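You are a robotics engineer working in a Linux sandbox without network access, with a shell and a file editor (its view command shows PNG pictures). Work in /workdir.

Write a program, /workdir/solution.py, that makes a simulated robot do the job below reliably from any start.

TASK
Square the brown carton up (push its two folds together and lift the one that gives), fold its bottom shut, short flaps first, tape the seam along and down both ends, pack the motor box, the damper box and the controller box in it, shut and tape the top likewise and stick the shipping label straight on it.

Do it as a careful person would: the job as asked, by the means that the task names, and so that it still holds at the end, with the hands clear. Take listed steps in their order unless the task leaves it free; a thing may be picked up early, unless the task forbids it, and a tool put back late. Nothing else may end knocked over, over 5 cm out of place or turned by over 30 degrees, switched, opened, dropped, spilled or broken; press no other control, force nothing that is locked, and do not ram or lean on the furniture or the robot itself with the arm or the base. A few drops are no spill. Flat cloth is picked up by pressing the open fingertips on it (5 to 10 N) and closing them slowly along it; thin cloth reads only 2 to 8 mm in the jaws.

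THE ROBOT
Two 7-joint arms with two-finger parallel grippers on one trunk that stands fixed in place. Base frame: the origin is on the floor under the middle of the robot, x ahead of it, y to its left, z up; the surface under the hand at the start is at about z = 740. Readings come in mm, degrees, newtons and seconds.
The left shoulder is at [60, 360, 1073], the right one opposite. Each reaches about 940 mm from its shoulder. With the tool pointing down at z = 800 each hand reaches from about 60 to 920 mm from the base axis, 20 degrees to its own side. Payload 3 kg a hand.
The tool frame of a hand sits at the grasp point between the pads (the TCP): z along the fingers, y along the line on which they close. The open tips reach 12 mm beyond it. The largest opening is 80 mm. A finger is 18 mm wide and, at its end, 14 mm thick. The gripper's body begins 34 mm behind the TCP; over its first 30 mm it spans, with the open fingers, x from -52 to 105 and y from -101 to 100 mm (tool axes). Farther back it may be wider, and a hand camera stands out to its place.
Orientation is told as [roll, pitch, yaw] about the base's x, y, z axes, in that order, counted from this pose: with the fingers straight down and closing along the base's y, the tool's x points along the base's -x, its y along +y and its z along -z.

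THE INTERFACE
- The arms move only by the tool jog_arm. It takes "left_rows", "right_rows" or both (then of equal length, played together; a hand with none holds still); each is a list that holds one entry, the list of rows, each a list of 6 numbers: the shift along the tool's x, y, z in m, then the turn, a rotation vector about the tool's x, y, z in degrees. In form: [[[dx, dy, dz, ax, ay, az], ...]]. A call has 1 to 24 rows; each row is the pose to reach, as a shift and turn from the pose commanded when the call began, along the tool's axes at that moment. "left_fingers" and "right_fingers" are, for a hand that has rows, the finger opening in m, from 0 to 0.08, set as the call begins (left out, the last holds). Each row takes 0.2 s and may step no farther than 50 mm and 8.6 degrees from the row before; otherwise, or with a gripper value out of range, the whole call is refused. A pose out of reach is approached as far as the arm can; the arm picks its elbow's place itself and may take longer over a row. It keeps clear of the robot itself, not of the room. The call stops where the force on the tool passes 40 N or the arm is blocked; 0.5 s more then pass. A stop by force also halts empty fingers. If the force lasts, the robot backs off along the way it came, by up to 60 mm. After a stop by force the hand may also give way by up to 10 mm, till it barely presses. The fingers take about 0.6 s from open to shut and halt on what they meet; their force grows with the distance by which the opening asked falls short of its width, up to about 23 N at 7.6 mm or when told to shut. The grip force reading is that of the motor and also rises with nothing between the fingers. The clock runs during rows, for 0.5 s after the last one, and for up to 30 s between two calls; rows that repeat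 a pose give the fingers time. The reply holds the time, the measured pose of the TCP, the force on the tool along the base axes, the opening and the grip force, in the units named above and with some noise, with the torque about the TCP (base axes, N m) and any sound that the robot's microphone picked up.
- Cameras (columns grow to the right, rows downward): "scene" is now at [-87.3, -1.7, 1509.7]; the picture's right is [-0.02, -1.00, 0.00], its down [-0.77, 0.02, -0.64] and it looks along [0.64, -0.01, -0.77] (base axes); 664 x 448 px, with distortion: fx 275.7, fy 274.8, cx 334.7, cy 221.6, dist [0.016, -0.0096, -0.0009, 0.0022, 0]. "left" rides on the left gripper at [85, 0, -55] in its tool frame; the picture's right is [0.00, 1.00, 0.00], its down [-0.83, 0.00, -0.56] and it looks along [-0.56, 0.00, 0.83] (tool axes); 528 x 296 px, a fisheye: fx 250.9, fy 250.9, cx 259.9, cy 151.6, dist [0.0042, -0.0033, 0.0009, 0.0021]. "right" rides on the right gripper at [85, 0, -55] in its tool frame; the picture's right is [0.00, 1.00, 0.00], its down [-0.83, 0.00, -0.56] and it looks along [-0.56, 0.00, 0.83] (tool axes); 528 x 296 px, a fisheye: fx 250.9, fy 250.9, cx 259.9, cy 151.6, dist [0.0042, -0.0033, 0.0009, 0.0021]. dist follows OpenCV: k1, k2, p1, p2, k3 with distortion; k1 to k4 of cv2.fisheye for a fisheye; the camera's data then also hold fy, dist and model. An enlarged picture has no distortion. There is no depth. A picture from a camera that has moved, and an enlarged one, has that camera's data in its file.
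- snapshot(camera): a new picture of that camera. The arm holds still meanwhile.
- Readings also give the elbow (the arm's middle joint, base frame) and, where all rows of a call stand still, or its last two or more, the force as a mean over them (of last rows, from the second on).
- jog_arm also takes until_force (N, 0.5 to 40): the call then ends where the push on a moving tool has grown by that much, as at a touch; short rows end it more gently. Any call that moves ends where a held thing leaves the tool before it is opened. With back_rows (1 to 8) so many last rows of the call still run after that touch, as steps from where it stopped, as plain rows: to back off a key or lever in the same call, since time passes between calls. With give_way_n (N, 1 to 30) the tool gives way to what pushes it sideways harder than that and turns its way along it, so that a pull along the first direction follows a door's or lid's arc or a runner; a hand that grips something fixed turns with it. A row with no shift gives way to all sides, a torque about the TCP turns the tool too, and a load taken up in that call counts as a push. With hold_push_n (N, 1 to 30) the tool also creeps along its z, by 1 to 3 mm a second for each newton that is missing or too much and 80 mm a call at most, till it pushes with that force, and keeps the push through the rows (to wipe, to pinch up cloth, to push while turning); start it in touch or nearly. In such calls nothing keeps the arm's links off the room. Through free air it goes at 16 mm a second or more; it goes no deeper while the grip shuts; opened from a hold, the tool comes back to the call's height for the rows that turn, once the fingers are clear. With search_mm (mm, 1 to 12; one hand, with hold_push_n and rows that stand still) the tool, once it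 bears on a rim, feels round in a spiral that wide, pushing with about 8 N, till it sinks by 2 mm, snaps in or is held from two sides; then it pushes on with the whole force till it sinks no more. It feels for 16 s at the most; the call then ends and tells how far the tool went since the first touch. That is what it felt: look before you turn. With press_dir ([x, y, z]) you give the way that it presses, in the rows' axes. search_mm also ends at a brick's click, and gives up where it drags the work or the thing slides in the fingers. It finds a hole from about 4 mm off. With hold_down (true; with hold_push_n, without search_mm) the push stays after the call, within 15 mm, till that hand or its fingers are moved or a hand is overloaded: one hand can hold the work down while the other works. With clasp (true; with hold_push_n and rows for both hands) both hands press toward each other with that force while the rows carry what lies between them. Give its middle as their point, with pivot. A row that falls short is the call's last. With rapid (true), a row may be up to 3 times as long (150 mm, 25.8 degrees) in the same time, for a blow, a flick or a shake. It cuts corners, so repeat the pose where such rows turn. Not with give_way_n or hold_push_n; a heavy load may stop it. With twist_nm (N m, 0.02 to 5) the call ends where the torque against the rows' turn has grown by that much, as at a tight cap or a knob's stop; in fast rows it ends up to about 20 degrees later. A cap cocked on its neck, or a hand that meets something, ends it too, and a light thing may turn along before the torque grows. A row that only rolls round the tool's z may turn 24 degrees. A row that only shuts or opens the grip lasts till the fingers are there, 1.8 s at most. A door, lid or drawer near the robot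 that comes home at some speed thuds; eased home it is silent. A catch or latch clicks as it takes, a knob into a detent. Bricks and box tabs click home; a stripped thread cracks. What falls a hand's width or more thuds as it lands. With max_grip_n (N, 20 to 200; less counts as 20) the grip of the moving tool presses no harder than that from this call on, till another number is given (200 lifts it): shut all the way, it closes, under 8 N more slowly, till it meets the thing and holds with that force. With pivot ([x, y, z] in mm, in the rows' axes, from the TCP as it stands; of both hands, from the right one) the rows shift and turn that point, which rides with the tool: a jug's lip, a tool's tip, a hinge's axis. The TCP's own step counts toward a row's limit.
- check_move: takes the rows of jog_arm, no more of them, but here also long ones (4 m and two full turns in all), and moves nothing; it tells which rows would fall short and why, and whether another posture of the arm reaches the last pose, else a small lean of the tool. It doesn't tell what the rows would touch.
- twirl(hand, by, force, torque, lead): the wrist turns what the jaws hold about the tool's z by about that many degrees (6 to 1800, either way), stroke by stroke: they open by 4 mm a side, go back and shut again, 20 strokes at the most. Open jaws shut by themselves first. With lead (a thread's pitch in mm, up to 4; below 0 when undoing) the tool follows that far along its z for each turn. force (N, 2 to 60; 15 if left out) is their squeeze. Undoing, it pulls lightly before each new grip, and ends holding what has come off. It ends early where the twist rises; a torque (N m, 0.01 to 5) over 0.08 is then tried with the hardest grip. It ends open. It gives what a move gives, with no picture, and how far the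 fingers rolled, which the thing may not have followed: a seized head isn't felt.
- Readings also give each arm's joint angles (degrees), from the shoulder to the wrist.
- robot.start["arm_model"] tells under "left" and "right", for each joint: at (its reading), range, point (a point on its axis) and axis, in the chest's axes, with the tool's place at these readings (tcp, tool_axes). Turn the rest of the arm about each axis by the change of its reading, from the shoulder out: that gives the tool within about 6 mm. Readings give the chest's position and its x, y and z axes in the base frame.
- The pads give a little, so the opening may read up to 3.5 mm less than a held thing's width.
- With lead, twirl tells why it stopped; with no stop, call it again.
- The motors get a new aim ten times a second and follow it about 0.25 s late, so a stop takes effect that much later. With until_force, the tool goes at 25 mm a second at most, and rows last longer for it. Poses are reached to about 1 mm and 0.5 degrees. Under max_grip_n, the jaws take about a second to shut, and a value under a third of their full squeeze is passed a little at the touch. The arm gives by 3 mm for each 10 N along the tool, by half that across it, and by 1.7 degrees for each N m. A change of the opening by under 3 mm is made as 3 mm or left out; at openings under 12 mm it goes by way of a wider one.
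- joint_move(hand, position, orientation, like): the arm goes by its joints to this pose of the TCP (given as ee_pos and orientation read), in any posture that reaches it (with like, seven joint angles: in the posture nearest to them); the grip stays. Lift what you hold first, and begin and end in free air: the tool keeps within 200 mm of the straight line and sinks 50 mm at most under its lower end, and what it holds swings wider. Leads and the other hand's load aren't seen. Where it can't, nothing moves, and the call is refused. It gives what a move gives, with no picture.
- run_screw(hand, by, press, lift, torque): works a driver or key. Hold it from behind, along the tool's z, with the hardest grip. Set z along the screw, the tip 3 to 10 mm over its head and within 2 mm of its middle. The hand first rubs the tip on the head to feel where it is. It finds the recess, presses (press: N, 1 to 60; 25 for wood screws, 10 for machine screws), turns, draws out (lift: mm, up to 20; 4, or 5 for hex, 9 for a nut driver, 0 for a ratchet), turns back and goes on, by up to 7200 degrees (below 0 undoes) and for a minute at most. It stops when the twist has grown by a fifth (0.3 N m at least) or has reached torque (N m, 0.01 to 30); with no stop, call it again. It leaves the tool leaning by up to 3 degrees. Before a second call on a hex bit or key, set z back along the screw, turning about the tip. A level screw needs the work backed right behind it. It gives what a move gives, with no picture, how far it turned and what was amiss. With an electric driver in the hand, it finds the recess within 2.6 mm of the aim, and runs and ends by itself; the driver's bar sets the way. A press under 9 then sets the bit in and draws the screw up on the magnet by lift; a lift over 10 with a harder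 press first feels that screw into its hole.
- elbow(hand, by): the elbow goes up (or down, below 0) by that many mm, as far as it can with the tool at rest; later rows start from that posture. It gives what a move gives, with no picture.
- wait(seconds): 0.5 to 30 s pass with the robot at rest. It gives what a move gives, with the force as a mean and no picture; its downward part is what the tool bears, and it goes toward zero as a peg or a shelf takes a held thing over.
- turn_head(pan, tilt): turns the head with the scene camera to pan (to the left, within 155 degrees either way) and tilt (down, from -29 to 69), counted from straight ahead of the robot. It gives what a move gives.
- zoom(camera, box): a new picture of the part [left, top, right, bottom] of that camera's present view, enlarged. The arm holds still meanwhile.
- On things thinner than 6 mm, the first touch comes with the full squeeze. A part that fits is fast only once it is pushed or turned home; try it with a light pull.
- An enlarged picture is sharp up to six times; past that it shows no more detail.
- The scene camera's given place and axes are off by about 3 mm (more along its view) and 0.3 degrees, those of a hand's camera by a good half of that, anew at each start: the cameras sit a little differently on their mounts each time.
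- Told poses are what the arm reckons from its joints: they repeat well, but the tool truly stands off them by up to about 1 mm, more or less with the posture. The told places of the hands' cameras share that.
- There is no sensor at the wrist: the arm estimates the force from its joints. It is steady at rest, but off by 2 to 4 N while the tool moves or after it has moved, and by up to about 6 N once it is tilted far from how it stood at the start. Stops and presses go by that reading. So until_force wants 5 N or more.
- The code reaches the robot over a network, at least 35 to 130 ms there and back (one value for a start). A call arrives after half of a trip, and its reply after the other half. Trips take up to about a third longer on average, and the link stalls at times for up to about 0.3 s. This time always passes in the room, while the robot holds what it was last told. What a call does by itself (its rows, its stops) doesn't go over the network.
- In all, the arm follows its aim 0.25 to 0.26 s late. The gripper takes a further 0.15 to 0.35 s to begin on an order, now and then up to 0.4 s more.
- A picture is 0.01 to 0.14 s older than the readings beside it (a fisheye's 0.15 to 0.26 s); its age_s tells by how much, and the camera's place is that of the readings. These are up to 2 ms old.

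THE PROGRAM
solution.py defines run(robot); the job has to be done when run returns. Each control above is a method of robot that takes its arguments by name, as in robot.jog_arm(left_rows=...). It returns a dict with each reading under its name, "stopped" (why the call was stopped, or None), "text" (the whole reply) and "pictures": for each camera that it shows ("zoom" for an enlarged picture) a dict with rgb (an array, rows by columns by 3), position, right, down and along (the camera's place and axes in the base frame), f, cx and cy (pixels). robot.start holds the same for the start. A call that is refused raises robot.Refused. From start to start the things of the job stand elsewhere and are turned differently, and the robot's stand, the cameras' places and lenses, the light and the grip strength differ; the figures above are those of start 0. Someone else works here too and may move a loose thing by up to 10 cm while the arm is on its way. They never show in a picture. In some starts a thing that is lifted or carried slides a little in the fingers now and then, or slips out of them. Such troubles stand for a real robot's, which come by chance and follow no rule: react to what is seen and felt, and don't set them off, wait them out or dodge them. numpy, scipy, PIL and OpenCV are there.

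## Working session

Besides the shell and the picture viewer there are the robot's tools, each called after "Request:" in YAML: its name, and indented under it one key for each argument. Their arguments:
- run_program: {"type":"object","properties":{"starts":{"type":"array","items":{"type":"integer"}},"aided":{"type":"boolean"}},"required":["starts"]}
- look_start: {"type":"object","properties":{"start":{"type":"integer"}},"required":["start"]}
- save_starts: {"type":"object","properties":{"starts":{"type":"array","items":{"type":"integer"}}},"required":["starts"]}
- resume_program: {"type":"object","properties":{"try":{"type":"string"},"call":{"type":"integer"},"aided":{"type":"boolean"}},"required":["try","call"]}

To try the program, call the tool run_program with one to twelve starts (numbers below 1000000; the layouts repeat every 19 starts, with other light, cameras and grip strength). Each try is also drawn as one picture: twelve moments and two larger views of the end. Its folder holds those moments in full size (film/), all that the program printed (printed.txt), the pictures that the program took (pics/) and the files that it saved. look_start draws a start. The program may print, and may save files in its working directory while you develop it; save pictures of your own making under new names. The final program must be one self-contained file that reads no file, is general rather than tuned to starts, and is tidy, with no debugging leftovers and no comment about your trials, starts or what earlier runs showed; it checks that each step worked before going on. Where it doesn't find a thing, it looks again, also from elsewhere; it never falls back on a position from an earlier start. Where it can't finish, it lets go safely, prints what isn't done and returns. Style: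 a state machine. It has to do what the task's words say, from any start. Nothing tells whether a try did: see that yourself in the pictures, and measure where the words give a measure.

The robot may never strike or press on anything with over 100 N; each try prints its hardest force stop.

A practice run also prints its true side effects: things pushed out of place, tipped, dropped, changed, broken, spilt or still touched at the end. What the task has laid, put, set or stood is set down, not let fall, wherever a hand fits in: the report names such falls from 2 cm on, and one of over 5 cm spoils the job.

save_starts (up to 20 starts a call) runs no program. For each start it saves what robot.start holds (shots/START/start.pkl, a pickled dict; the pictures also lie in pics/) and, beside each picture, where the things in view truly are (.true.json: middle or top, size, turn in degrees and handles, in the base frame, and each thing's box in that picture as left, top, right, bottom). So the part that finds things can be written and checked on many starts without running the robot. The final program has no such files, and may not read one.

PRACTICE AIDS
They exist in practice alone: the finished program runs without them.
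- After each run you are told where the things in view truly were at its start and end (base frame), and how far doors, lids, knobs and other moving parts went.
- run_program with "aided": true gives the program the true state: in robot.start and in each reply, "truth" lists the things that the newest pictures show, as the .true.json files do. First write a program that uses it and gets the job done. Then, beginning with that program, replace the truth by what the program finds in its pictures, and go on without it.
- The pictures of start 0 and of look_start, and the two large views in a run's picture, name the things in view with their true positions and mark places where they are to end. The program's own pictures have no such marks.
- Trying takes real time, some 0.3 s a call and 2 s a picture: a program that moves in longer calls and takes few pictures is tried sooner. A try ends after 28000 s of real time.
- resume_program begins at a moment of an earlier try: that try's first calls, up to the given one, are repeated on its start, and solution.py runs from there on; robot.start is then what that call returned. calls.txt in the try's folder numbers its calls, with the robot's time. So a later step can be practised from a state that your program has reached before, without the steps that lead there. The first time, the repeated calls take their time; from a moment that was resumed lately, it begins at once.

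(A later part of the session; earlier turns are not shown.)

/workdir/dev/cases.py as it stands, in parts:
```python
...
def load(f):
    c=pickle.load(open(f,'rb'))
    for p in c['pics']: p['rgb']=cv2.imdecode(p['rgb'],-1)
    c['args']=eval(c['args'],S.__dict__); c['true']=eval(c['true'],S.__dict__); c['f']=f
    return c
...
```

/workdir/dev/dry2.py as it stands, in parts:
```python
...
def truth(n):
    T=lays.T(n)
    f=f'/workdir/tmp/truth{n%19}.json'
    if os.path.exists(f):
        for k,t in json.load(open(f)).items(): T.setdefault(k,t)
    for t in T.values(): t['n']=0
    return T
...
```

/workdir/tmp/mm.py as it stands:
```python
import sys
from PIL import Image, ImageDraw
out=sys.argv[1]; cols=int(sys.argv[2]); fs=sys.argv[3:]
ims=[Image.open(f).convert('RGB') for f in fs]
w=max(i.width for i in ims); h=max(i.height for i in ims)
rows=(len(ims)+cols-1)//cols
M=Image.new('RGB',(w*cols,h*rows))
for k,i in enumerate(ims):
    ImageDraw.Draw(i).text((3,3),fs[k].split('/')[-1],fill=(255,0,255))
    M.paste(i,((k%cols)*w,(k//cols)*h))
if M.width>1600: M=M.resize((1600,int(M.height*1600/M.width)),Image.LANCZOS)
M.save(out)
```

View /workdir/runs/074_start5/film.png

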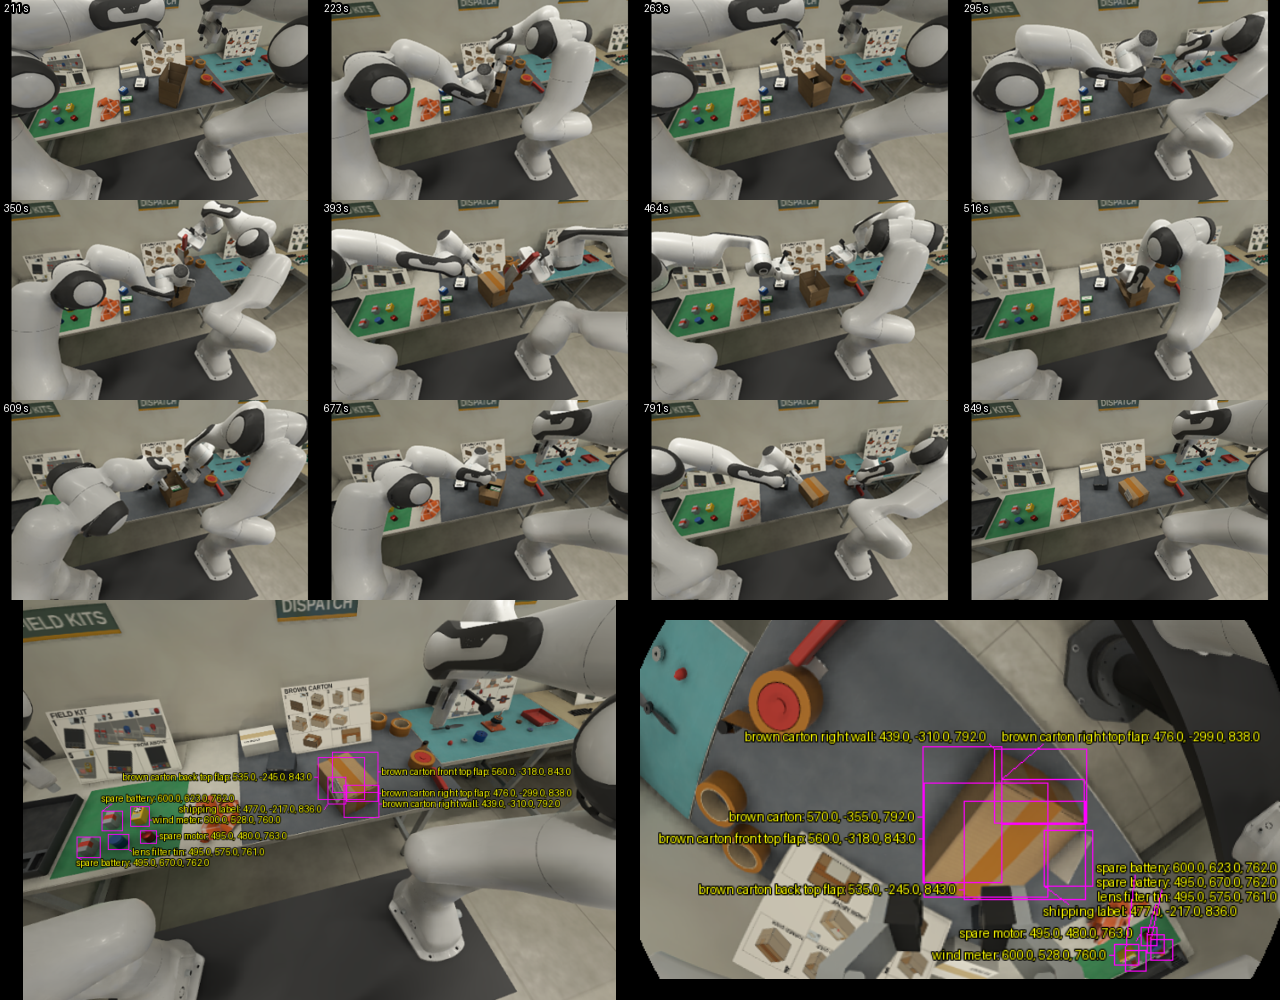

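```bash
cd /workdir; for r in 055 056 057 058 059 060; do echo == $r; ls runs/${r}*; head -2 runs/${r}*/calls.txt; tail -1 runs/${r}*/calls.txt; sed -n '/^def run/,$p' runs/${r}*/solution.py | cut -c1-260 | tail -14; cat runs/${r}*/printed.txt | cut -c1-200 | tail -12; done
```

```text
== 055
a.json
a.png
calls.txt
film
film.png
pics
printed.txt
solution.py
1 4.0 s jog_arm
2 5.5 s jog_arm
307 628.4 s zoom
def run(robot):
    np.set_printoptions(suppress=True)
    b=Bot(robot)
    M=np.array([589,-223,843.5]); a=15
    go(b,right=[([560,-600,1080],rot(Z,60)@R0)]); take_gun(b,[600,-656],11)
    jm(b,'left',([450,-150,1080],rot(Z,-25)@R0),[30,10,20,120,0,50,20])
    tape(b,M,a)
    put_gun(b,[603,-654],11)
    go(b,left=[([450,150,1150],rot(Z,-60)@R0)]); st(b,'clear')
    sz(b,M-30*Z,130,'a')
NOTE ['heard: rip, rip']
NOTE ['heard: rip, rip, rip, rip']
NOTE ['heard: rip']
50 F [ 0.4 -3.4  0.7] roller [-108.9    0.9    9.4] w 22.5 FL [-3.4, 2.9, 17.9]
NOTE ['heard: rip']
edge F [-7.6 -1.1 -4.5] roller [-124.1    1.3  -18.5] w 21.8 FL [-3.3, 3.0, 18.2]
NOTE ['heard: rip, snap, rip']
down F [-5.8 -2.2 -4.5] roller [-123.4    1.2  -63.9] w 22.1 FL [-3.2, 2.1, 17.6]
   J [1, 56, 44, 99, -36, 13, -20] [14, 20, -34, 146, 59, 108, -40]
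NOTE ['heard: snap']
off FL [-3.5, 2.0, 18.3] FR [-1.9, -3.5, -6.4] C[609, -297, 792] yaw-165 tilt90 bBf=90 btf=90 bw=91 fBf=90 ftf=90 lBf=90 ltf=90 lw=89 rBf=90 rtf=90
clear FL [0.9, -1.0, 0.0] FR [0.4, -0.6, -0.1] C[609, -297, 792] yaw-165 tilt90
== 056
a.json
a.png
b.json
b.png
c.json
c.png
calls.txt
d.json
d.png
film
film.png
pics
printed.txt
solution.py
1 4.0 s jog_arm
2 5.5 s jog_arm
315 645.5 s zoom
def run(robot):
    np.set_printoptions(suppress=True)
    b=Bot(robot)
    M=np.array([589,-223,843.5]); a=15; e,n,W=axes(a)
    Lc=np.array([694,-22,815.]); f=np.array([cd(158),sd(158),0]); s=np.cross(Z,f)
    go(b,left=[b.look('left',Lc+40*f+190*Z+60*f,Lc+20*f,f)]); hand_zoom(b,'left',Lc+10*f,100,'a'); J(b)
    go(b,left=[b.look('left',Lc+230*f+30*Z-100*s,Lc+50*f,f+Z*0-Z)]); hand_zoom(b,'left',Lc+40*f,80,'b'); J(b)
    r=robot.snapshot(camera='left'); print([t for t in r['truth'] if 'label' in t['name']])
    go(b,left=[([450,250,1150],R0)])
    P=M+113*e-50*Z
    go(b,right=[([650,-450,1100],rot(Z,120)@R0),b.look('right',P+70*e-80*n+170*Z,P,e-n)]); hand_zoom(b,'right',P,90,'c'); J(b)
    go(b,right=[([600,-500,1150],rot(Z,70)@R0)]); sz(b,M-113*e-50*Z,90,'d')
   J [-119, -57, 129, 67, 41, 86, -8] [4, 14, -39, 112, 10, 57, -50]
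   J [-120, -28, 140, 127, 110, 48, -104] [4, 14, -39, 112, 10, 57, -50]
[{'name': 'shipping label', 'centre': [694.0, -22.0, 815.0], 'size': [76.0, 114.0, 0.0], 'yaw': -112.0, 'tilt': 0, 'foot_top_z': [814.0, 816.0]}, {'name': 'label feeder', 'centre': [718.0, -31.0, 777.
   J [-121, 35, 145, 134, -20, 77, 34] [23, 31, -11, 101, 9, 45, -142]
== 057
calls.txt
film
film.png
pics
printed.txt
solution.py
1 4.0 s jog_arm
2 5.5 s jog_arm
307 633.8 s snapshot
    np.set_printoptions(suppress=True)
    b=Bot(robot)
    Lc=np.array([694,-22,815.]); f=np.array([cd(158),sd(158),0]); s=np.cross(Z,f)
    def lab(tag):
        r=robot.snapshot(camera='scene'); t=thing(r,'shipping label'); print(tag,t and (t['centre'],t['yaw'],t['tilt'],t['size']),b.r['left_grip_width'],b.r['left_wrist_force'])
    p=38; z=-f*cd(p)-Z*sd(p); R=frame(z,Z)
    print(R[:,0])
    T=Lc+48*f
    jm(b,'left',(T+60*f+150*Z,R),[20,40,20,100,100,20,-100]); J(b)
    go(b,right=[b.look('right',T-230*Y+20*X+60*Z,T,Z+Y*0)]) if 0 else None
    go(b,left=[(T+50*f,R)],fingers={'left':34}); J(b); go(b,left=[(T,R)],step=8); lab('at'); hand_zoom(b,'left',T-20*f,70,'a')
    go(b,left=[(T,R)]*4,fingers={'left':0}); lab('shut'); hand_zoom(b,'left',T-20*f,70,'b')
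    go(b,left=[(T+25*Z,R)],step=5); lab('up'); hand_zoom(b,'left',T-20*f+20*Z,70,'c')
    go(b,left=[(T+60*Z+10*f,R),(T+150*Z+30*f,R)],step=10); lab('up2'); hand_zoom(b,'left',T+130*Z,90,'d'); J(b)
[0.37460659 0.92718385 0.        ]
   J [26, 23, 17, 131, 41, -31, -119] [4, 14, -39, 112, 10, 57, -50]
SHORT ['left hand out of reach, approached as far as the arm can: row 2 (row 2: joint 6 at its end (1 is at the shoulder); short by 6.0 mm and 0.0 degrees)']
STOP None
 t 633.8 | l [598.1, 15.9, 896.5] [51.9, -0.1, -112.1] F[-2.1, -0.6, 1.2] w34.0 | r [563.9, -679.3, 1018.9] [-0.1, 0.0, 10.9] F[0.3, 0.8, 0.3] w59.8 
   J [65, 36, -32, 132, 2, -33, -68] [4, 14, -39, 112, 10, 57, -50]
 FL [-2.1, -0.6, 1.2] FR [0.3, 0.8, 0.3] C[609, -297, 792] yaw-165 tilt90 btf=90 bw=91 ftf=90 ltf=90 lw=89 rtf=90 rw=89
== 058
a.json
a.png
b.json
b.png
c.json
c.png
calls.txt
d.json
d.png
film
film.png
pics
printed.txt
solution.py
1 4.0 s jog_arm
2 5.5 s jog_arm
319 648.2 s zoom
def run(robot):
    np.set_printoptions(suppress=True)
    b=Bot(robot); h='right'
    Lc=np.array([694,-22,815.]); f=np.array([cd(158),sd(158),0]); s=np.cross(Z,f)
    def lab(tag):
        r=robot.snapshot(camera='scene'); t=thing(r,'shipping label'); print(tag,t and (t['centre'],t['yaw'],t['tilt'],t['size'],t['foot_top_z']),b.r[h+'_grip_width'],b.r[h+'_wrist_force'],b.r['text'].split('\n')[-1][:60])
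    p=40; z=-f*cd(p)-Z*sd(p); R=frame(z,-Z)
    T=Lc+48*f
    jm(b,'left',([450,400,1100],R0),[0,-10,4,130,1,58,3])
    jm(b,h,(T+60*f+150*Z,R),[40, 21, 3, 113, -72, 48, 28]); J(b)
    go(b,right=[(T+50*f,R)],fingers={h:34}); J(b); go(b,right=[(T,R)],step=8); lab('at'); hand_zoom(b,h,T-20*f,70,'a'); J(b)
    go(b,right=[(T,R)]*4,fingers={h:0}); lab('shut'); hand_zoom(b,h,T-20*f,70,'b')
    go(b,right=[(T+25*Z,R)],step=5); lab('up'); hand_zoom(b,h,T-20*f+20*Z,70,'c')
    go(b,right=[(T+60*Z+10*f,R),(T+150*Z+30*f,R)],step=10); lab('up2'); hand_zoom(b,h,T+130*Z,90,'d'); J(b)
   J [-6, -29, 0, 143, 0, 66, -6] [40, 21, 3, 114, -72, 48, 28]
   J [-6, -29, 0, 143, 0, 66, -6] [41, 39, 0, 107, -84, 44, 44]
at ([694.0, -22.0, 815.0], -112.0, 0, [76.0, 114.0, 0.0], [814.0, 816.0]) 33.8 [-0.9, 0.0, 0.2] stops so far: 1, the hardest at 40 N
   J [-6, -29, 0, 143, 0, 66, -6] [38, 42, -1, 102, -84, 40, 40]
shut ([696.0, -22.0, 825.0], -112.0, 0, [76.0, 114.0, 0.0], [815.0, 834.0]) 2.7 [-3.8, -6.5, 26.4] stops so far: 1, the hardest at 40 N
up ([692.0, -21.0, 830.0], -112.0, 8, [76.0, 114.0, 0.0], [815.0, 845.0]) 0.4 [-0.1, 0.7, -0.7] stops so far: 1, the hardest at 40 N
up2 ([651.0, -5.0, 927.0], -112.0, 51, [76.0, 114.0, 0.0], [885.0, 970.0]) 0.4 [-0.3, 0.9, -1.9] stops so far: 1, the hardest at 40 N
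   J [-6, -29, 0, 143, 0, 66, -6] [38, 23, 2, 111, -73, 46, 26]
== 059
a.json
a.png
b.json
b.png
c.json
c.png
calls.txt
d.json
d.png
e.json
e.png
f.json
f.png
film
film.png
pics
printed.txt
solution.py
1 4.0 s jog_arm
2 5.5 s jog_arm
337 667.7 s zoom
    np.set_printoptions(suppress=True)
    b=Bot(robot); h='right'
    def lab(tag):
        r=robot.snapshot(camera='scene'); t=thing(r,'shipping label') or thing(robot.snapshot(camera=h),'shipping label'); print(tag,t and (t['centre'],t['yaw'],t['tilt'],t['foot_top_z']),b.r[h+'_grip_width'],b.r[h+'_wrist_force'],[l for l in b.r['text'].split
    M=np.array([589,-223,845.]); e,n,W=axes(15); d=-e; C=M+30*n; far=C+57*d; print('C',C)
    p=55; R=frame(d*cd(p)-Z*sd(p),-Z)
    P=lambda x,z:(far-x*d+z*Z,R)
    jm(b,h,P(50,170),[41, 35, -34, 85, 13, 105, 79]); J(b); lab('over')
    go(b,right=[P(50,100)],step=10); lab('near'); hand_zoom(b,h,far-30*d+40*Z,80,'a')
    go(b,right=[P(50,90),P(60,72)],step=4); lab('touch'); hand_zoom(b,h,far-30*d+20*Z,80,'b')
    go(b,right=[P(80,42)],step=4); lab('half'); hand_zoom(b,h,far-50*d+10*Z,80,'c')
    go(b,right=[P(94,20)],step=4); lab('laid'); hand_zoom(b,h,far-50*d+10*Z,80,'d')
    go(b,right=[P(94,20)]*3,fingers={h:8}); lab('open'); hand_zoom(b,h,far-50*d+10*Z,80,'e')
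    go(b,right=[P(120,24),P(140,50)],step=4); lab('away'); hand_zoom(b,h,far-70*d+10*Z,80,'f'); J(b)
C [ 581.23542865 -194.02222521  845.        ]
   J [-6, -29, 0, 143, 0, 66, -6] [45, 28, -34, 91, 12, 101, 83]
over ([552.0, -201.0, 971.0], 105.0, 63, [921.0, 1021.0]) 0.4 [-1.2, 0.8, 1.2] []
near ([552.0, -202.0, 901.0], 105.0, 63, [850.0, 951.0]) 0.4 [-1.1, 2.7, 1.6] []
touch ([549.0, -202.0, 884.0], 105.0, 43, [844.0, 923.0]) 0.4 [-1.7, 2.5, 1.7] []
half ([562.0, -200.0, 869.0], 105.0, 23, [844.0, 893.0]) 0.4 [-1.5, 0.3, 1.2] []
laid ([586.0, -193.0, 875.0], 104.0, 54, [844.0, 905.0]) 0.4 [-9.7, 0.9, 13.4] []
open ([577.0, -194.0, 861.0], 104.0, 15, [845.0, 877.0]) 7.3 [-2.2, 1.9, 1.2] []
away ([610.0, -175.0, 867.0], 93.0, 26, [845.0, 889.0]) 7.3 [-1.9, 1.2, 0.8] []
   J [-6, -29, 0, 143, 0, 66, -6] [33, 54, -27, 65, 19, 101, 82]
== 060
a.json
a.png
b.json
b.png
c.json
c.png
calls.txt
d.json
d.png
e.json
e.png
f.json
f.png
film
film.png
pics
printed.txt
solution.py
1 4.0 s jog_arm
2 5.5 s jog_arm
344 669.8 s zoom
def run(robot):
    np.set_printoptions(suppress=True)
    b=Bot(robot); h='right'
    def lab(tag):
        r=robot.snapshot(camera='scene'); t=thing(r,'shipping label') or thing(robot.snapshot(camera=h),'shipping label'); c=thing(r,'brown carton'); print(tag,t and (t['centre'],t['yaw'],t['tilt'],t['foot_top_z']),c and (c['centre'],c['yaw']),b.r[h+'_grip_wid
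    M=np.array([589,-223,845.]); e,n,W=axes(15); d=-e; C=M+30*n; far=C+57*d; print('C',C)
    p=55; R=frame(d*cd(p)-Z*sd(p),-Z)
    P=lambda x,z:(far-x*d+z*Z,R)
    go(b,right=[P(86,34)],step=3); lab('low'); hand_zoom(b,h,far-50*d+10*Z,80,'a')
    go(b,right=[P(86,34)]*3,fingers={h:30}); lab('open'); hand_zoom(b,h,far-50*d+10*Z,80,'b')
    go(b,right=[P(96,34)],step=3); lab('away'); hand_zoom(b,h,far-70*d+10*Z,80,'c')
    go(b,right=[P(108,36)],step=3); lab('away'); hand_zoom(b,h,far-70*d+10*Z,80,'d')
    go(b,right=[P(125,40)],step=3); lab('away'); hand_zoom(b,h,far-70*d+10*Z,80,'e')
    go(b,right=[P(140,70)],step=4); lab('away'); hand_zoom(b,h,far-70*d+10*Z,80,'f'); J(b)
C [ 581.23542865 -194.02222521  845.        ]
low ([566.0, -198.0, 865.0], 104.0, 10, [845.0, 885.0]) None 0.4 [-4.6, 2.2, 0.8] []
open ([573.0, -196.0, 860.0], 103.0, 19, [845.0, 876.0]) ([612.0, -296.0, 792.0], -166.0) 30.4 [-2.7, 2.2, 0.9] []
away ([574.0, -195.0, 856.0], 103.0, 9, [845.0, 867.0]) ([612.0, -296.0, 792.0], -166.0) 30.4 [-2.0, 2.1, 0.8] []
away ([575.0, -195.0, 846.0], 103.0, 2, [845.0, 847.0]) ([612.0, -296.0, 792.0], -166.0) 30.4 [-2.6, 1.2, 0.4] []
away ([575.0, -195.0, 846.0], 103.0, 2, [845.0, 847.0]) ([612.0, -296.0, 792.0], -166.0) 30.4 [-1.2, 1.6, 1.3] []
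away ([575.0, -195.0, 846.0], 103.0, 2, [845.0, 847.0]) ([612.0, -296.0, 792.0], -166.0) 30.4 [-1.5, 0.4, -1.3] []
   J [-6, -29, 0, 143, 0, 66, -6] [34, 52, -27, 65, 18, 102, 82]
```

```bash
cd /workdir; ls tmp | head -100; ls pics | head
```

```text
a.png
all.py
b.png
col.py
d.txt
d0.txt
d1.txt
f2.py
grid.py
h_front.png
h_frontcz.png
h_frontz.png
h_side.png
h_side2.png
h_side2z.png
h_sidez.png
k1.py
k2.py
lab.py
lay.py
lay2.py
layouts.txt
lays.py
m.png
m0.png
m1.png
m2.png
m3.png
maps.py
mm.py
mont.py
o.png
o0.png
o1.png
o2.png
ortho.py
q.py
top.py
truth0.json
truth1.json
truth10.json
truth11.json
truth12.json
truth13.json
truth14.json
truth15.json
truth16.json
truth17.json
truth18.json
truth2.json
truth3.json
truth4.json
truth5.json
truth6.json
truth7.json
truth8.json
truth9.json
```

```bash
cd /workdir; python tmp/mm.py tmp/m.png 4 runs/059*/[a-f].png runs/060*/[a-f].png; python - <<'E'
import json
T=json.load(open('/workdir/runs/074_start5/truth.json'))
for k,v in T.items():
    if 'label' in k or 'tape' in k or 'leaflet' in k: print(k,v)
E
```

```text
shipping label {'name': 'shipping label', 'centre': [477.0, -217.0, 836.0], 'size': [76.0, 114.0, 0.0], 'yaw': -164.0, 'tilt': 91, 'foot_top_z': [769.0, 904.0], 'n': 412}
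carton leaflet {'name': 'carton leaflet', 'centre': [936.0, -311.0, 873.0], 'size': [420.0, 193.0, 265.0], 'yaw': -89.0, 'tilt': 0, 'foot_top_z': [740.0, 1005.0], 'n': 329}
red tape gun {'name': 'red tape gun', 'centre': [576.0, -676.0, 769.0], 'size': [307.0, 125.0, 58.0], 'yaw': -7.0, 'tilt': 0, 'foot_top_z': [740.0, 798.0], 'handles': [[481.0, -682.0, 769.0]], 'n': 389}
spare tape roll {'name': 'spare tape roll', 'centre': [895.0, -705.0, 764.0], 'size': [108.0, 108.0, 48.0], 'yaw': -90.0, 'tilt': 0, 'foot_top_z': [740.0, 788.0], 'n': 360}
label feeder {'name': 'label feeder', 'centre': [722.0, -40.0, 777.0], 'size': [120.0, 118.0, 75.0], 'yaw': -106.0, 'tilt': 0, 'foot_top_z': [740.0, 815.0], 'n': 401}
```

View /workdir/tmp/m.png

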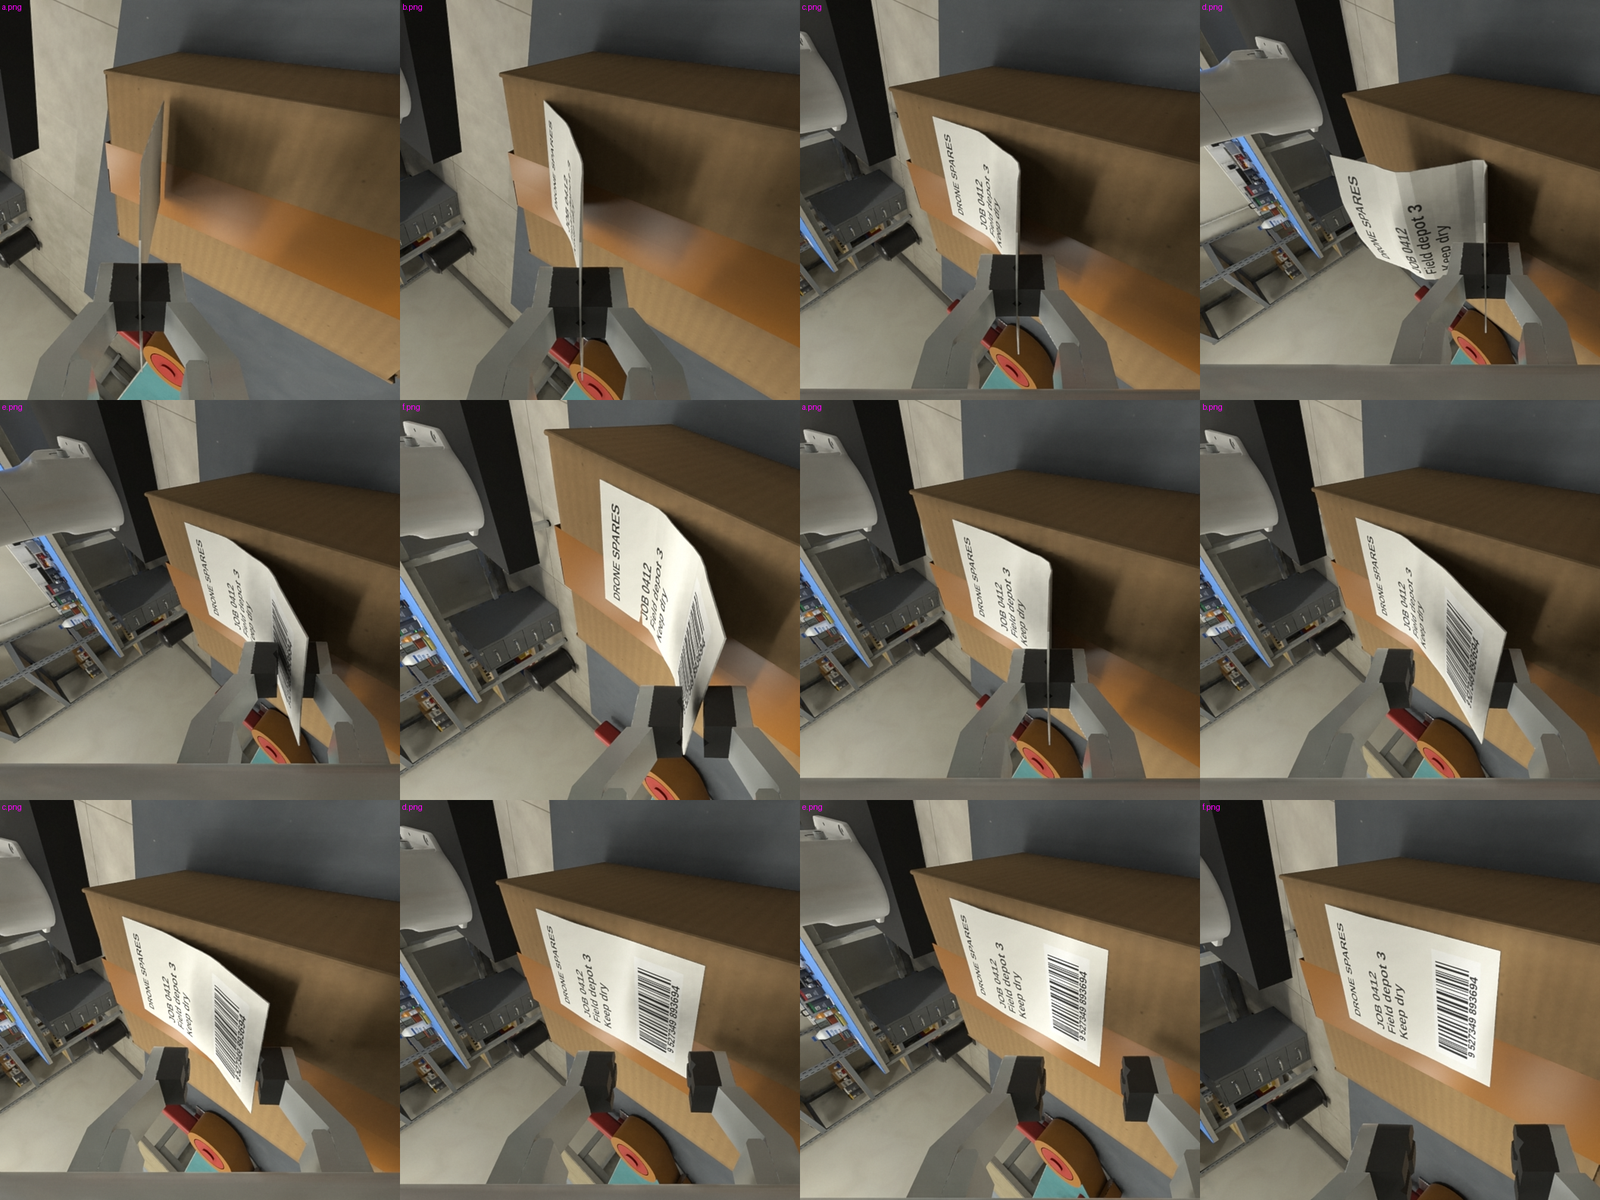

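```bash
cd /workdir; ls runs/002*/ runs/002*/pics runs/003*/ runs/003*/pics | head -80
```

```text
runs/002_start0/:
calls.txt
film
film.png
pics
printed.txt
solution.py
z_gun.png
z_gun_r.png
z_label.png
z_sheet.png
z_sheet_r.png
z_table.png

runs/002_start0/pics:
000_left.json
000_left.png
000_right.json
000_right.png
000_scene.json
000_scene.png
001_zoom.json
001_zoom.png
002_zoom.json
002_zoom.png
003_zoom.json
003_zoom.png
004_zoom.json
004_zoom.png
005_zoom.json
005_zoom.png
006_zoom.json
006_zoom.png

runs/003_start0/:
calls.txt
film
film.png
g0.json
g0.png
g1.json
g1.png
g2.json
g2.png
gz0.json
gz0.png
gz1.json
gz1.png
gz2.json
gz2.png
pics
printed.txt
sheet.json
sheet.png
sheet2.json
sheet2.png
sheet3.json
sheet3.png
solution.py

runs/003_start0/pics:
000_left.json
000_left.png
000_right.json
000_right.png
000_scene.json
000_scene.png
002_zoom.json
002_zoom.png
003_zoom.json
003_zoom.png
004_zoom.json
004_zoom.png
006_right.json
006_right.png
007_zoom.json
007_zoom.png
010_right.json
010_right.png
011_zoom.json
```

```bash
cd /workdir; python tmp/mm.py tmp/m.png 2 runs/003*/sheet.png runs/003*/sheet2.png runs/003*/sheet3.png runs/002*/z_label.png
```

```text
(no output)
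```

View /workdir/tmp/m.png

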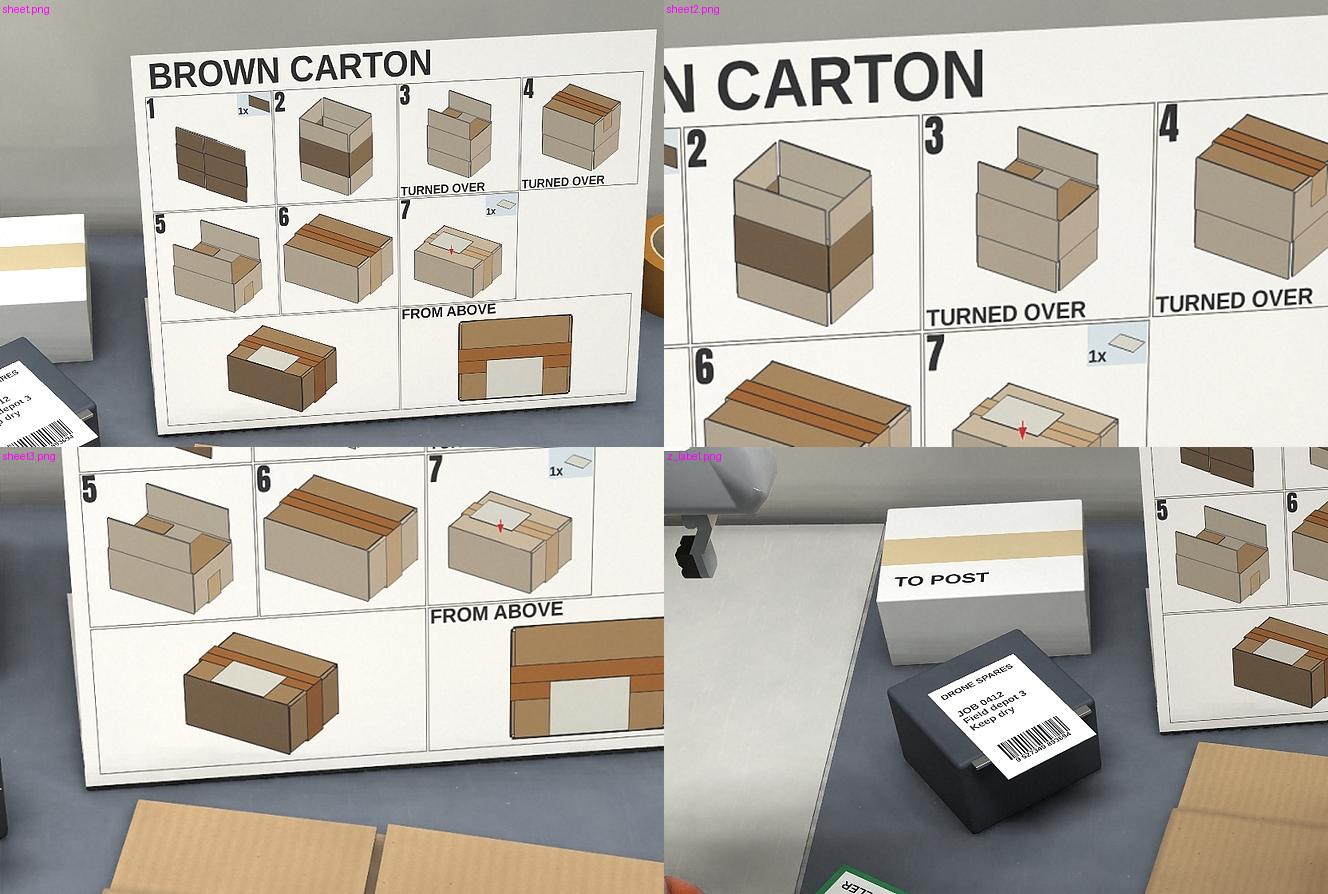

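```bash
cd /workdir; cat dev/dry2.py dev/dryall.sh dev/sites.py dev/cases.py; cat dev/kin.py | head -30
```

```text
"""dry run of src with a fake robot:  python dev/dry2.py starts..."""
import warnings; warnings.simplefilter('ignore')
import sys,glob,pickle,time,traceback,numpy as np
sys.path[:0]=['/workdir/dev','/workdir/tmp']
import ik,lays
src=''.join(open(f).read() for f in sorted(glob.glob('/workdir/src/*.py')))
open('/workdir/tmp/all.py','w').write(src)
import importlib; S=importlib.import_module('all')
pt=open('/workdir/dev/patch.py').read(); exec(pt[pt.index('def true_carton'):pt.index('def keep')],S.__dict__)
Rot=S.Rotation
np.set_printoptions(suppress=True, precision=1, legacy='1.25')
V='-v' in sys.argv
class Fake:
    class Refused(Exception): pass
    def __init__(s,start):
        s.start=pickle.load(open(f'/workdir/shots/{start}/start.pkl','rb')); s.n=0; s.rows=0; s.q={}; s.job=None; s.said=set()
        s.P={h:(np.array(s.start[h+'_ee_pos']),Rot.from_euler('xyz',s.start[h+'_orientation'],degrees=True).as_matrix()@S.FINGERS_DOWN) for h in S.HANDS}; s.w={'left':80,'right':80}
    def rd(s):
        r={'clock':0,'stopped':None,'text':'clock','truth':[],'pictures':s.start['pictures']}
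        for h,(p,R) in s.P.items():
            r.update({h+'_ee_pos':list(p),h+'_orientation':list(Rot.from_matrix(R@S.FINGERS_DOWN).as_euler('xyz',degrees=True)),h+'_wrist_force':[0,0,0],h+'_grip_width':s.w[h]})
        return r
    def where(s):
        fr=[f for f in traceback.extract_stack() if f.name in S.Job.__dict__]; return ' '.join(f'{f.name}:{f.lineno}' for f in fr[1:][-3:])
    def say(s,t):
        if (s.where(),t[:8]) not in s.said: print('   ',s.where(),t); s.said.add((s.where(),t[:8]))
    def jog_arm(s,**k):
        s.n+=1; QS={}
        for h in S.HANDS:
            if h+'_rows' not in k: QS[h]=[ik.best(h,*s.P[h])[1]]*24; continue
            p,R=s.P[h]; ms=[]; cl=[]
            if h+'_fingers' in k:
                s.w[h]=k[h+'_fingers']*1000
                if s.w[h]==0:
                    fr={f.f_code.co_name:f for f,_ in traceback.walk_stack(None)}
                    s.w[h]=fr['take_box'].f_locals['box'].width if 'take_box' in fr else 3 if 'pinch' in fr else 22 if 'tape' in fr else 0
            rows=k[h+'_rows'][0]; s.rows+=len(rows)
            for i,r in enumerate(rows):
                q=p+R@np.array(r[:3])*1000; Q=R@Rot.from_rotvec(np.radians(r[3:])).as_matrix()
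                if i%2==0 or i==len(rows)-1:
                    ms.append(ik.best(h,q,Q)); pts=S.hand_points((q,Q),s.w[h])
                    cl.append(min((S.clearance(pts,[t]),n) for n,t in list(s.job.things.items())+[('bench',s.job.bench)]) if s.job.bench else (99,''))
            QS[h]=[m[1] for m in ms]; s.P[h]=(q,Q); i=int(np.argmin([m[0] for m in ms]))
            if ms[i][0]<8: s.say(f'{h} margin {ms[i][0]:.0f} row {i+1}/{len(ms)} {ms[i][1]} sw {ms[i][2]}')
            w=s.where()
            if min(cl)[0]<6 and not any(x in w for x in('take_box','release_box','park','pack','lay_gun','drag','label')) and not('tape' in w and min(cl)[1]==S.GUN and h=='right'): s.say(f'{h} clear {min(cl)[0]:.0f} {min(cl)[1]}')
        G=[(ik.gap(a,c),i) for i,(a,c) in enumerate(zip(QS['left'],QS['right'])) if a and c]
        if G and min(G)[0][0]<85 and min(G)[0][1] not in('H1H2','BT'): s.say(f'gap {min(G)}')
        return s.rd()
    def joint_move(s,hand,position,orientation,like=None):
        s.n+=1; s.P[hand]=(np.array(position),Rot.from_euler('xyz',orientation,degrees=True).as_matrix()@S.FINGERS_DOWN)
        Q={h:ik.best(h,*s.P[h]) for h in S.HANDS}
        if Q[hand][0]<8: s.say(f'{hand} JM margin {Q[hand]} {s.P[hand][0]}')
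        elif all(q[1] for q in Q.values()):
            g=ik.gap(Q['left'][1],Q['right'][1])
            if g[0]<85 and g[1]!='BT': s.say(f'JM gap {g} '+(str([(s.P[h][0].round(),Q[h][1]) for h in S.HANDS]) if g[0]<55 else ''))
        return s.rd()
    def zoom(s,**k): s.n+=1; return {'pictures':{'zoom':s.start['pictures']['scene']}}
import json,os
def truth(n):
    T=lays.T(n)
    f=f'/workdir/tmp/truth{n%19}.json'
    if os.path.exists(f):
        for k,t in json.load(open(f)).items(): T.setdefault(k,t)
    for t in T.values(): t['n']=0
    return T
if __name__=='__main__':
  for n in [int(a) for a in sys.argv[1:] if a[0]!='-']:
    D=eval(open('/workdir/tmp/layouts.txt').read(),S.__dict__)[n]; print('== start',n,'front',round(D['bench'].front),'left',round(D['bench'].left),'leaf',round(D['bench'].leaflet.x),'gun',S.brief(D['things'][S.GUN]),'lab',S.brief(D['things'][S.LABEL]))
    R=Fake(n); job=S.Job(R); R.job=job; S.Eyes.close_up=lambda *a:None
    S.see_bench=lambda p:D['bench']; S.spot=lambda nm,p,b:job.things.get(nm) or D['things'][nm]; S.see=lambda nm,p,e:e
    S.spot_carton=lambda p,b,g:job.carton or D['carton']; S.see_carton=lambda p,e:e[0]
    state=job.survey
    def carry(name,hand,box,spot,f=job.carry): print(f'    {nm} carry {name[:3]} {hand[0]} {box.x:.0f},{box.y:.0f},{box.yaw:.0f} -> {spot.x:.0f},{spot.y:.0f},{spot.yaw:.0f}'); f(name,hand,box,spot)
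    def nudge(name,f=job.nudge): print('    nudge',name); f(name)
    job.carry=carry; job.nudge=nudge
    try:
      for i in range(60):
        t=time.process_time(); nm=state.__name__; before=dict(job.things); state=state()
        if V: print(nm,R.n,R.rows,f'{time.process_time()-t:.1f}s')
        if nm=='survey': print('   ',S.brief(job.carton),'->',*[S.brief(x)[:22] for x in(job.squaring_site,job.folding_site,job.taping_site)],f'{time.process_time()-t:.1f}s', 'ratings',[round(f(x).rating(job.obstacles(*S.BOX_SIZES))) for f,x in((S.squaring_plan,job.squaring_site),(S.folding_plan,job.folding_site),(S.working_plan,job.taping_site))])
        if time.process_time()-t>15: print('    slow',nm,round(time.process_time()-t))
        if not state or (nm=='clear_table' and '-s' in sys.argv): break
    except (S.Trouble,KeyError) as e: print('   TROUBLE',nm,repr(e))
    print('    calls',R.n,'rows',R.rows)
export OMP_NUM_THREADS=1; cd /workdir; python dev/dry2.py >/dev/null
(timeout 560 python dev/dry2.py 0 1 2 3 4 5 6 7 8 9 > tmp/d0.txt 2>&1 & sleep 2; timeout 560 python dev/dry2.py 10 11 12 13 14 15 16 17 18 > tmp/d1.txt 2>&1; wait); cat tmp/d0.txt tmp/d1.txt | grep -v "right clear -[12] tape gun\|ratings\|calls" | sed 's/B(//g; s/== start \([0-9]*\).*/== \1/; s/array//g' | cut -c1-200 > tmp/d.txt
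import sys; sys.path.insert(0,'/workdir/dev')
from cases import *
import time
from multiprocessing import Pool
L=eval(open('/workdir/tmp/layouts.txt').read(),S.__dict__)
def why(plan,D):
    th=dict(bench=D['bench'],gun=D['things'][S.GUN],lab=D['things'][S.LABEL])
    cl=min([(S.clearance(S.hand_points(p,plan.opening),[t]),k,f'm{i}') for k,t in th.items() for i,(h,p) in enumerate(plan.moves)]+[(S.clearance(s.points(),[t]),k,f's{i}') for k,t in th.items() for i,s in enumerate(plan.shapes)])
    co=min((S.comfort(h,p),h[0],i) for i,(h,p) in enumerate(plan.moves))
    return f'cl {cl[0]:.0f} {cl[1]} {cl[2]} co {co[0]:.0f} {co[1]}{co[2]}'
def one(n):
    D=L[n]; t=time.process_time()
    try: st=S.choose_sites(D['carton'],D['bench'],[D['bench'],D['things'][S.GUN],D['things'][S.LABEL]])
    except S.Trouble as e: return f'{n} {e}'
    c=D['carton']; b=D['bench']
    return f"{n:2d} f{b.front:.0f} lf{b.leaflet.x:.0f} {c.x:.0f},{c.y:.0f},{c.yaw:.0f} "+' '.join(f'| {x.x:.0f},{x.y:.0f},{x.yaw:.0f} {why(f(x),D)}' for f,x in zip((S.squaring_plan,S.folding_plan,S.working_plan),st))+f' {time.process_time()-t:.0f}s'
if __name__=='__main__':
    for r in Pool(2).imap(one,[int(a) for a in sys.argv[1:]] or range(19)): print(r)
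import pickle,cv2,glob,sys,numpy as np
sys.path[:0]=['/workdir/dev','/workdir/tmp']
src=''.join(open(f).read() for f in sorted(glob.glob('/workdir/src/*.py')))
open('/workdir/tmp/all.py','w').write(src)
import importlib; S=importlib.import_module('all')
pt=open('/workdir/dev/patch.py').read(); exec(pt[pt.index('def true_carton'):pt.index('def keep')],S.__dict__)
np.set_printoptions(suppress=True, precision=1, legacy='1.25')
def load(f):
    c=pickle.load(open(f,'rb'))
    for p in c['pics']: p['rgb']=cv2.imdecode(p['rgb'],-1)
    c['args']=eval(c['args'],S.__dict__); c['true']=eval(c['true'],S.__dict__); c['f']=f
    return c
def files(pat,runs='*'): return sorted(glob.glob(f'/workdir/runs/{runs}/case_*_{pat}.pkl'))
def montage(ims,out,cols,size=None):
    ims=[cv2.resize(i,size,interpolation=cv2.INTER_AREA) if size else i for i in ims]
    h=max(i.shape[0] for i in ims); w=max(i.shape[1] for i in ims); rows=-(-len(ims)//cols)
    M=np.zeros((rows*h,cols*w,3),np.uint8)
    for k,i in enumerate(ims): M[k//cols*h:k//cols*h+i.shape[0],k%cols*w:k%cols*w+i.shape[1]]=i if i.ndim==3 else i[...,None]
    cv2.imwrite(out,M[...,::-1])
class Arm:
    def __init__(s, m, chest):
        s.q0=np.array(m['at']); s.lim=np.array(m['range']); s.pt=np.array(m['point'])+chest
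        s.ax=np.array([unit(a) for a in m['axis']]); s.tcp=np.array(m['tcp'])+chest
        U,_,V=np.linalg.svd(np.array(m['tool_axes']).T); s.R=U@V
    def fk(s,q):
        R=np.eye(3); t=np.zeros(3); pts=[];axs=[]
        Rs=Rot.from_rotvec(s.ax*np.radians(q-s.q0)[:,None]).as_matrix()
        for i in range(7):
            pts.append(R@s.pt[i]+t); axs.append(R@s.ax[i])
            t=R@(s.pt[i]-Rs[i]@s.pt[i])+t; R=R@Rs[i]
        return R@s.tcp+t, R@s.R, np.array(pts), np.array(axs)
    def ik(s,p,R,q,iters=60,rest=None):
        q=np.array(q,float)
        for it in range(iters):
            P,Q,pts,axs=s.fk(q)
            e=np.r_[(p-P)/300,Rot.from_matrix(R@Q.T).as_rotvec()]
            if np.linalg.norm(e)<1e-3 and it>3: break
            J=np.vstack([np.cross(axs,P-pts).T/300,axs.T])
            Ji=J.T@np.linalg.inv(J@J.T+1e-3*np.eye(6))
            x=(q-s.lim.mean(1))/(s.lim[:,1]-s.lim[:,0])*2
            g=-0.1*x**5
            if rest is not None: g=g-0.03*np.radians(q-rest)
            d=Ji@e+(np.eye(7)-Ji@J)@g
            d*=min(1,0.3/np.abs(d).max())
            q=np.clip(q+np.degrees(d),s.lim[:,0]+2,s.lim[:,1]-2)
        P,Q,_,_=s.fk(q)
        return q, np.linalg.norm(p-P), np.degrees(Rot.from_matrix(R@Q.T).magnitude())
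```

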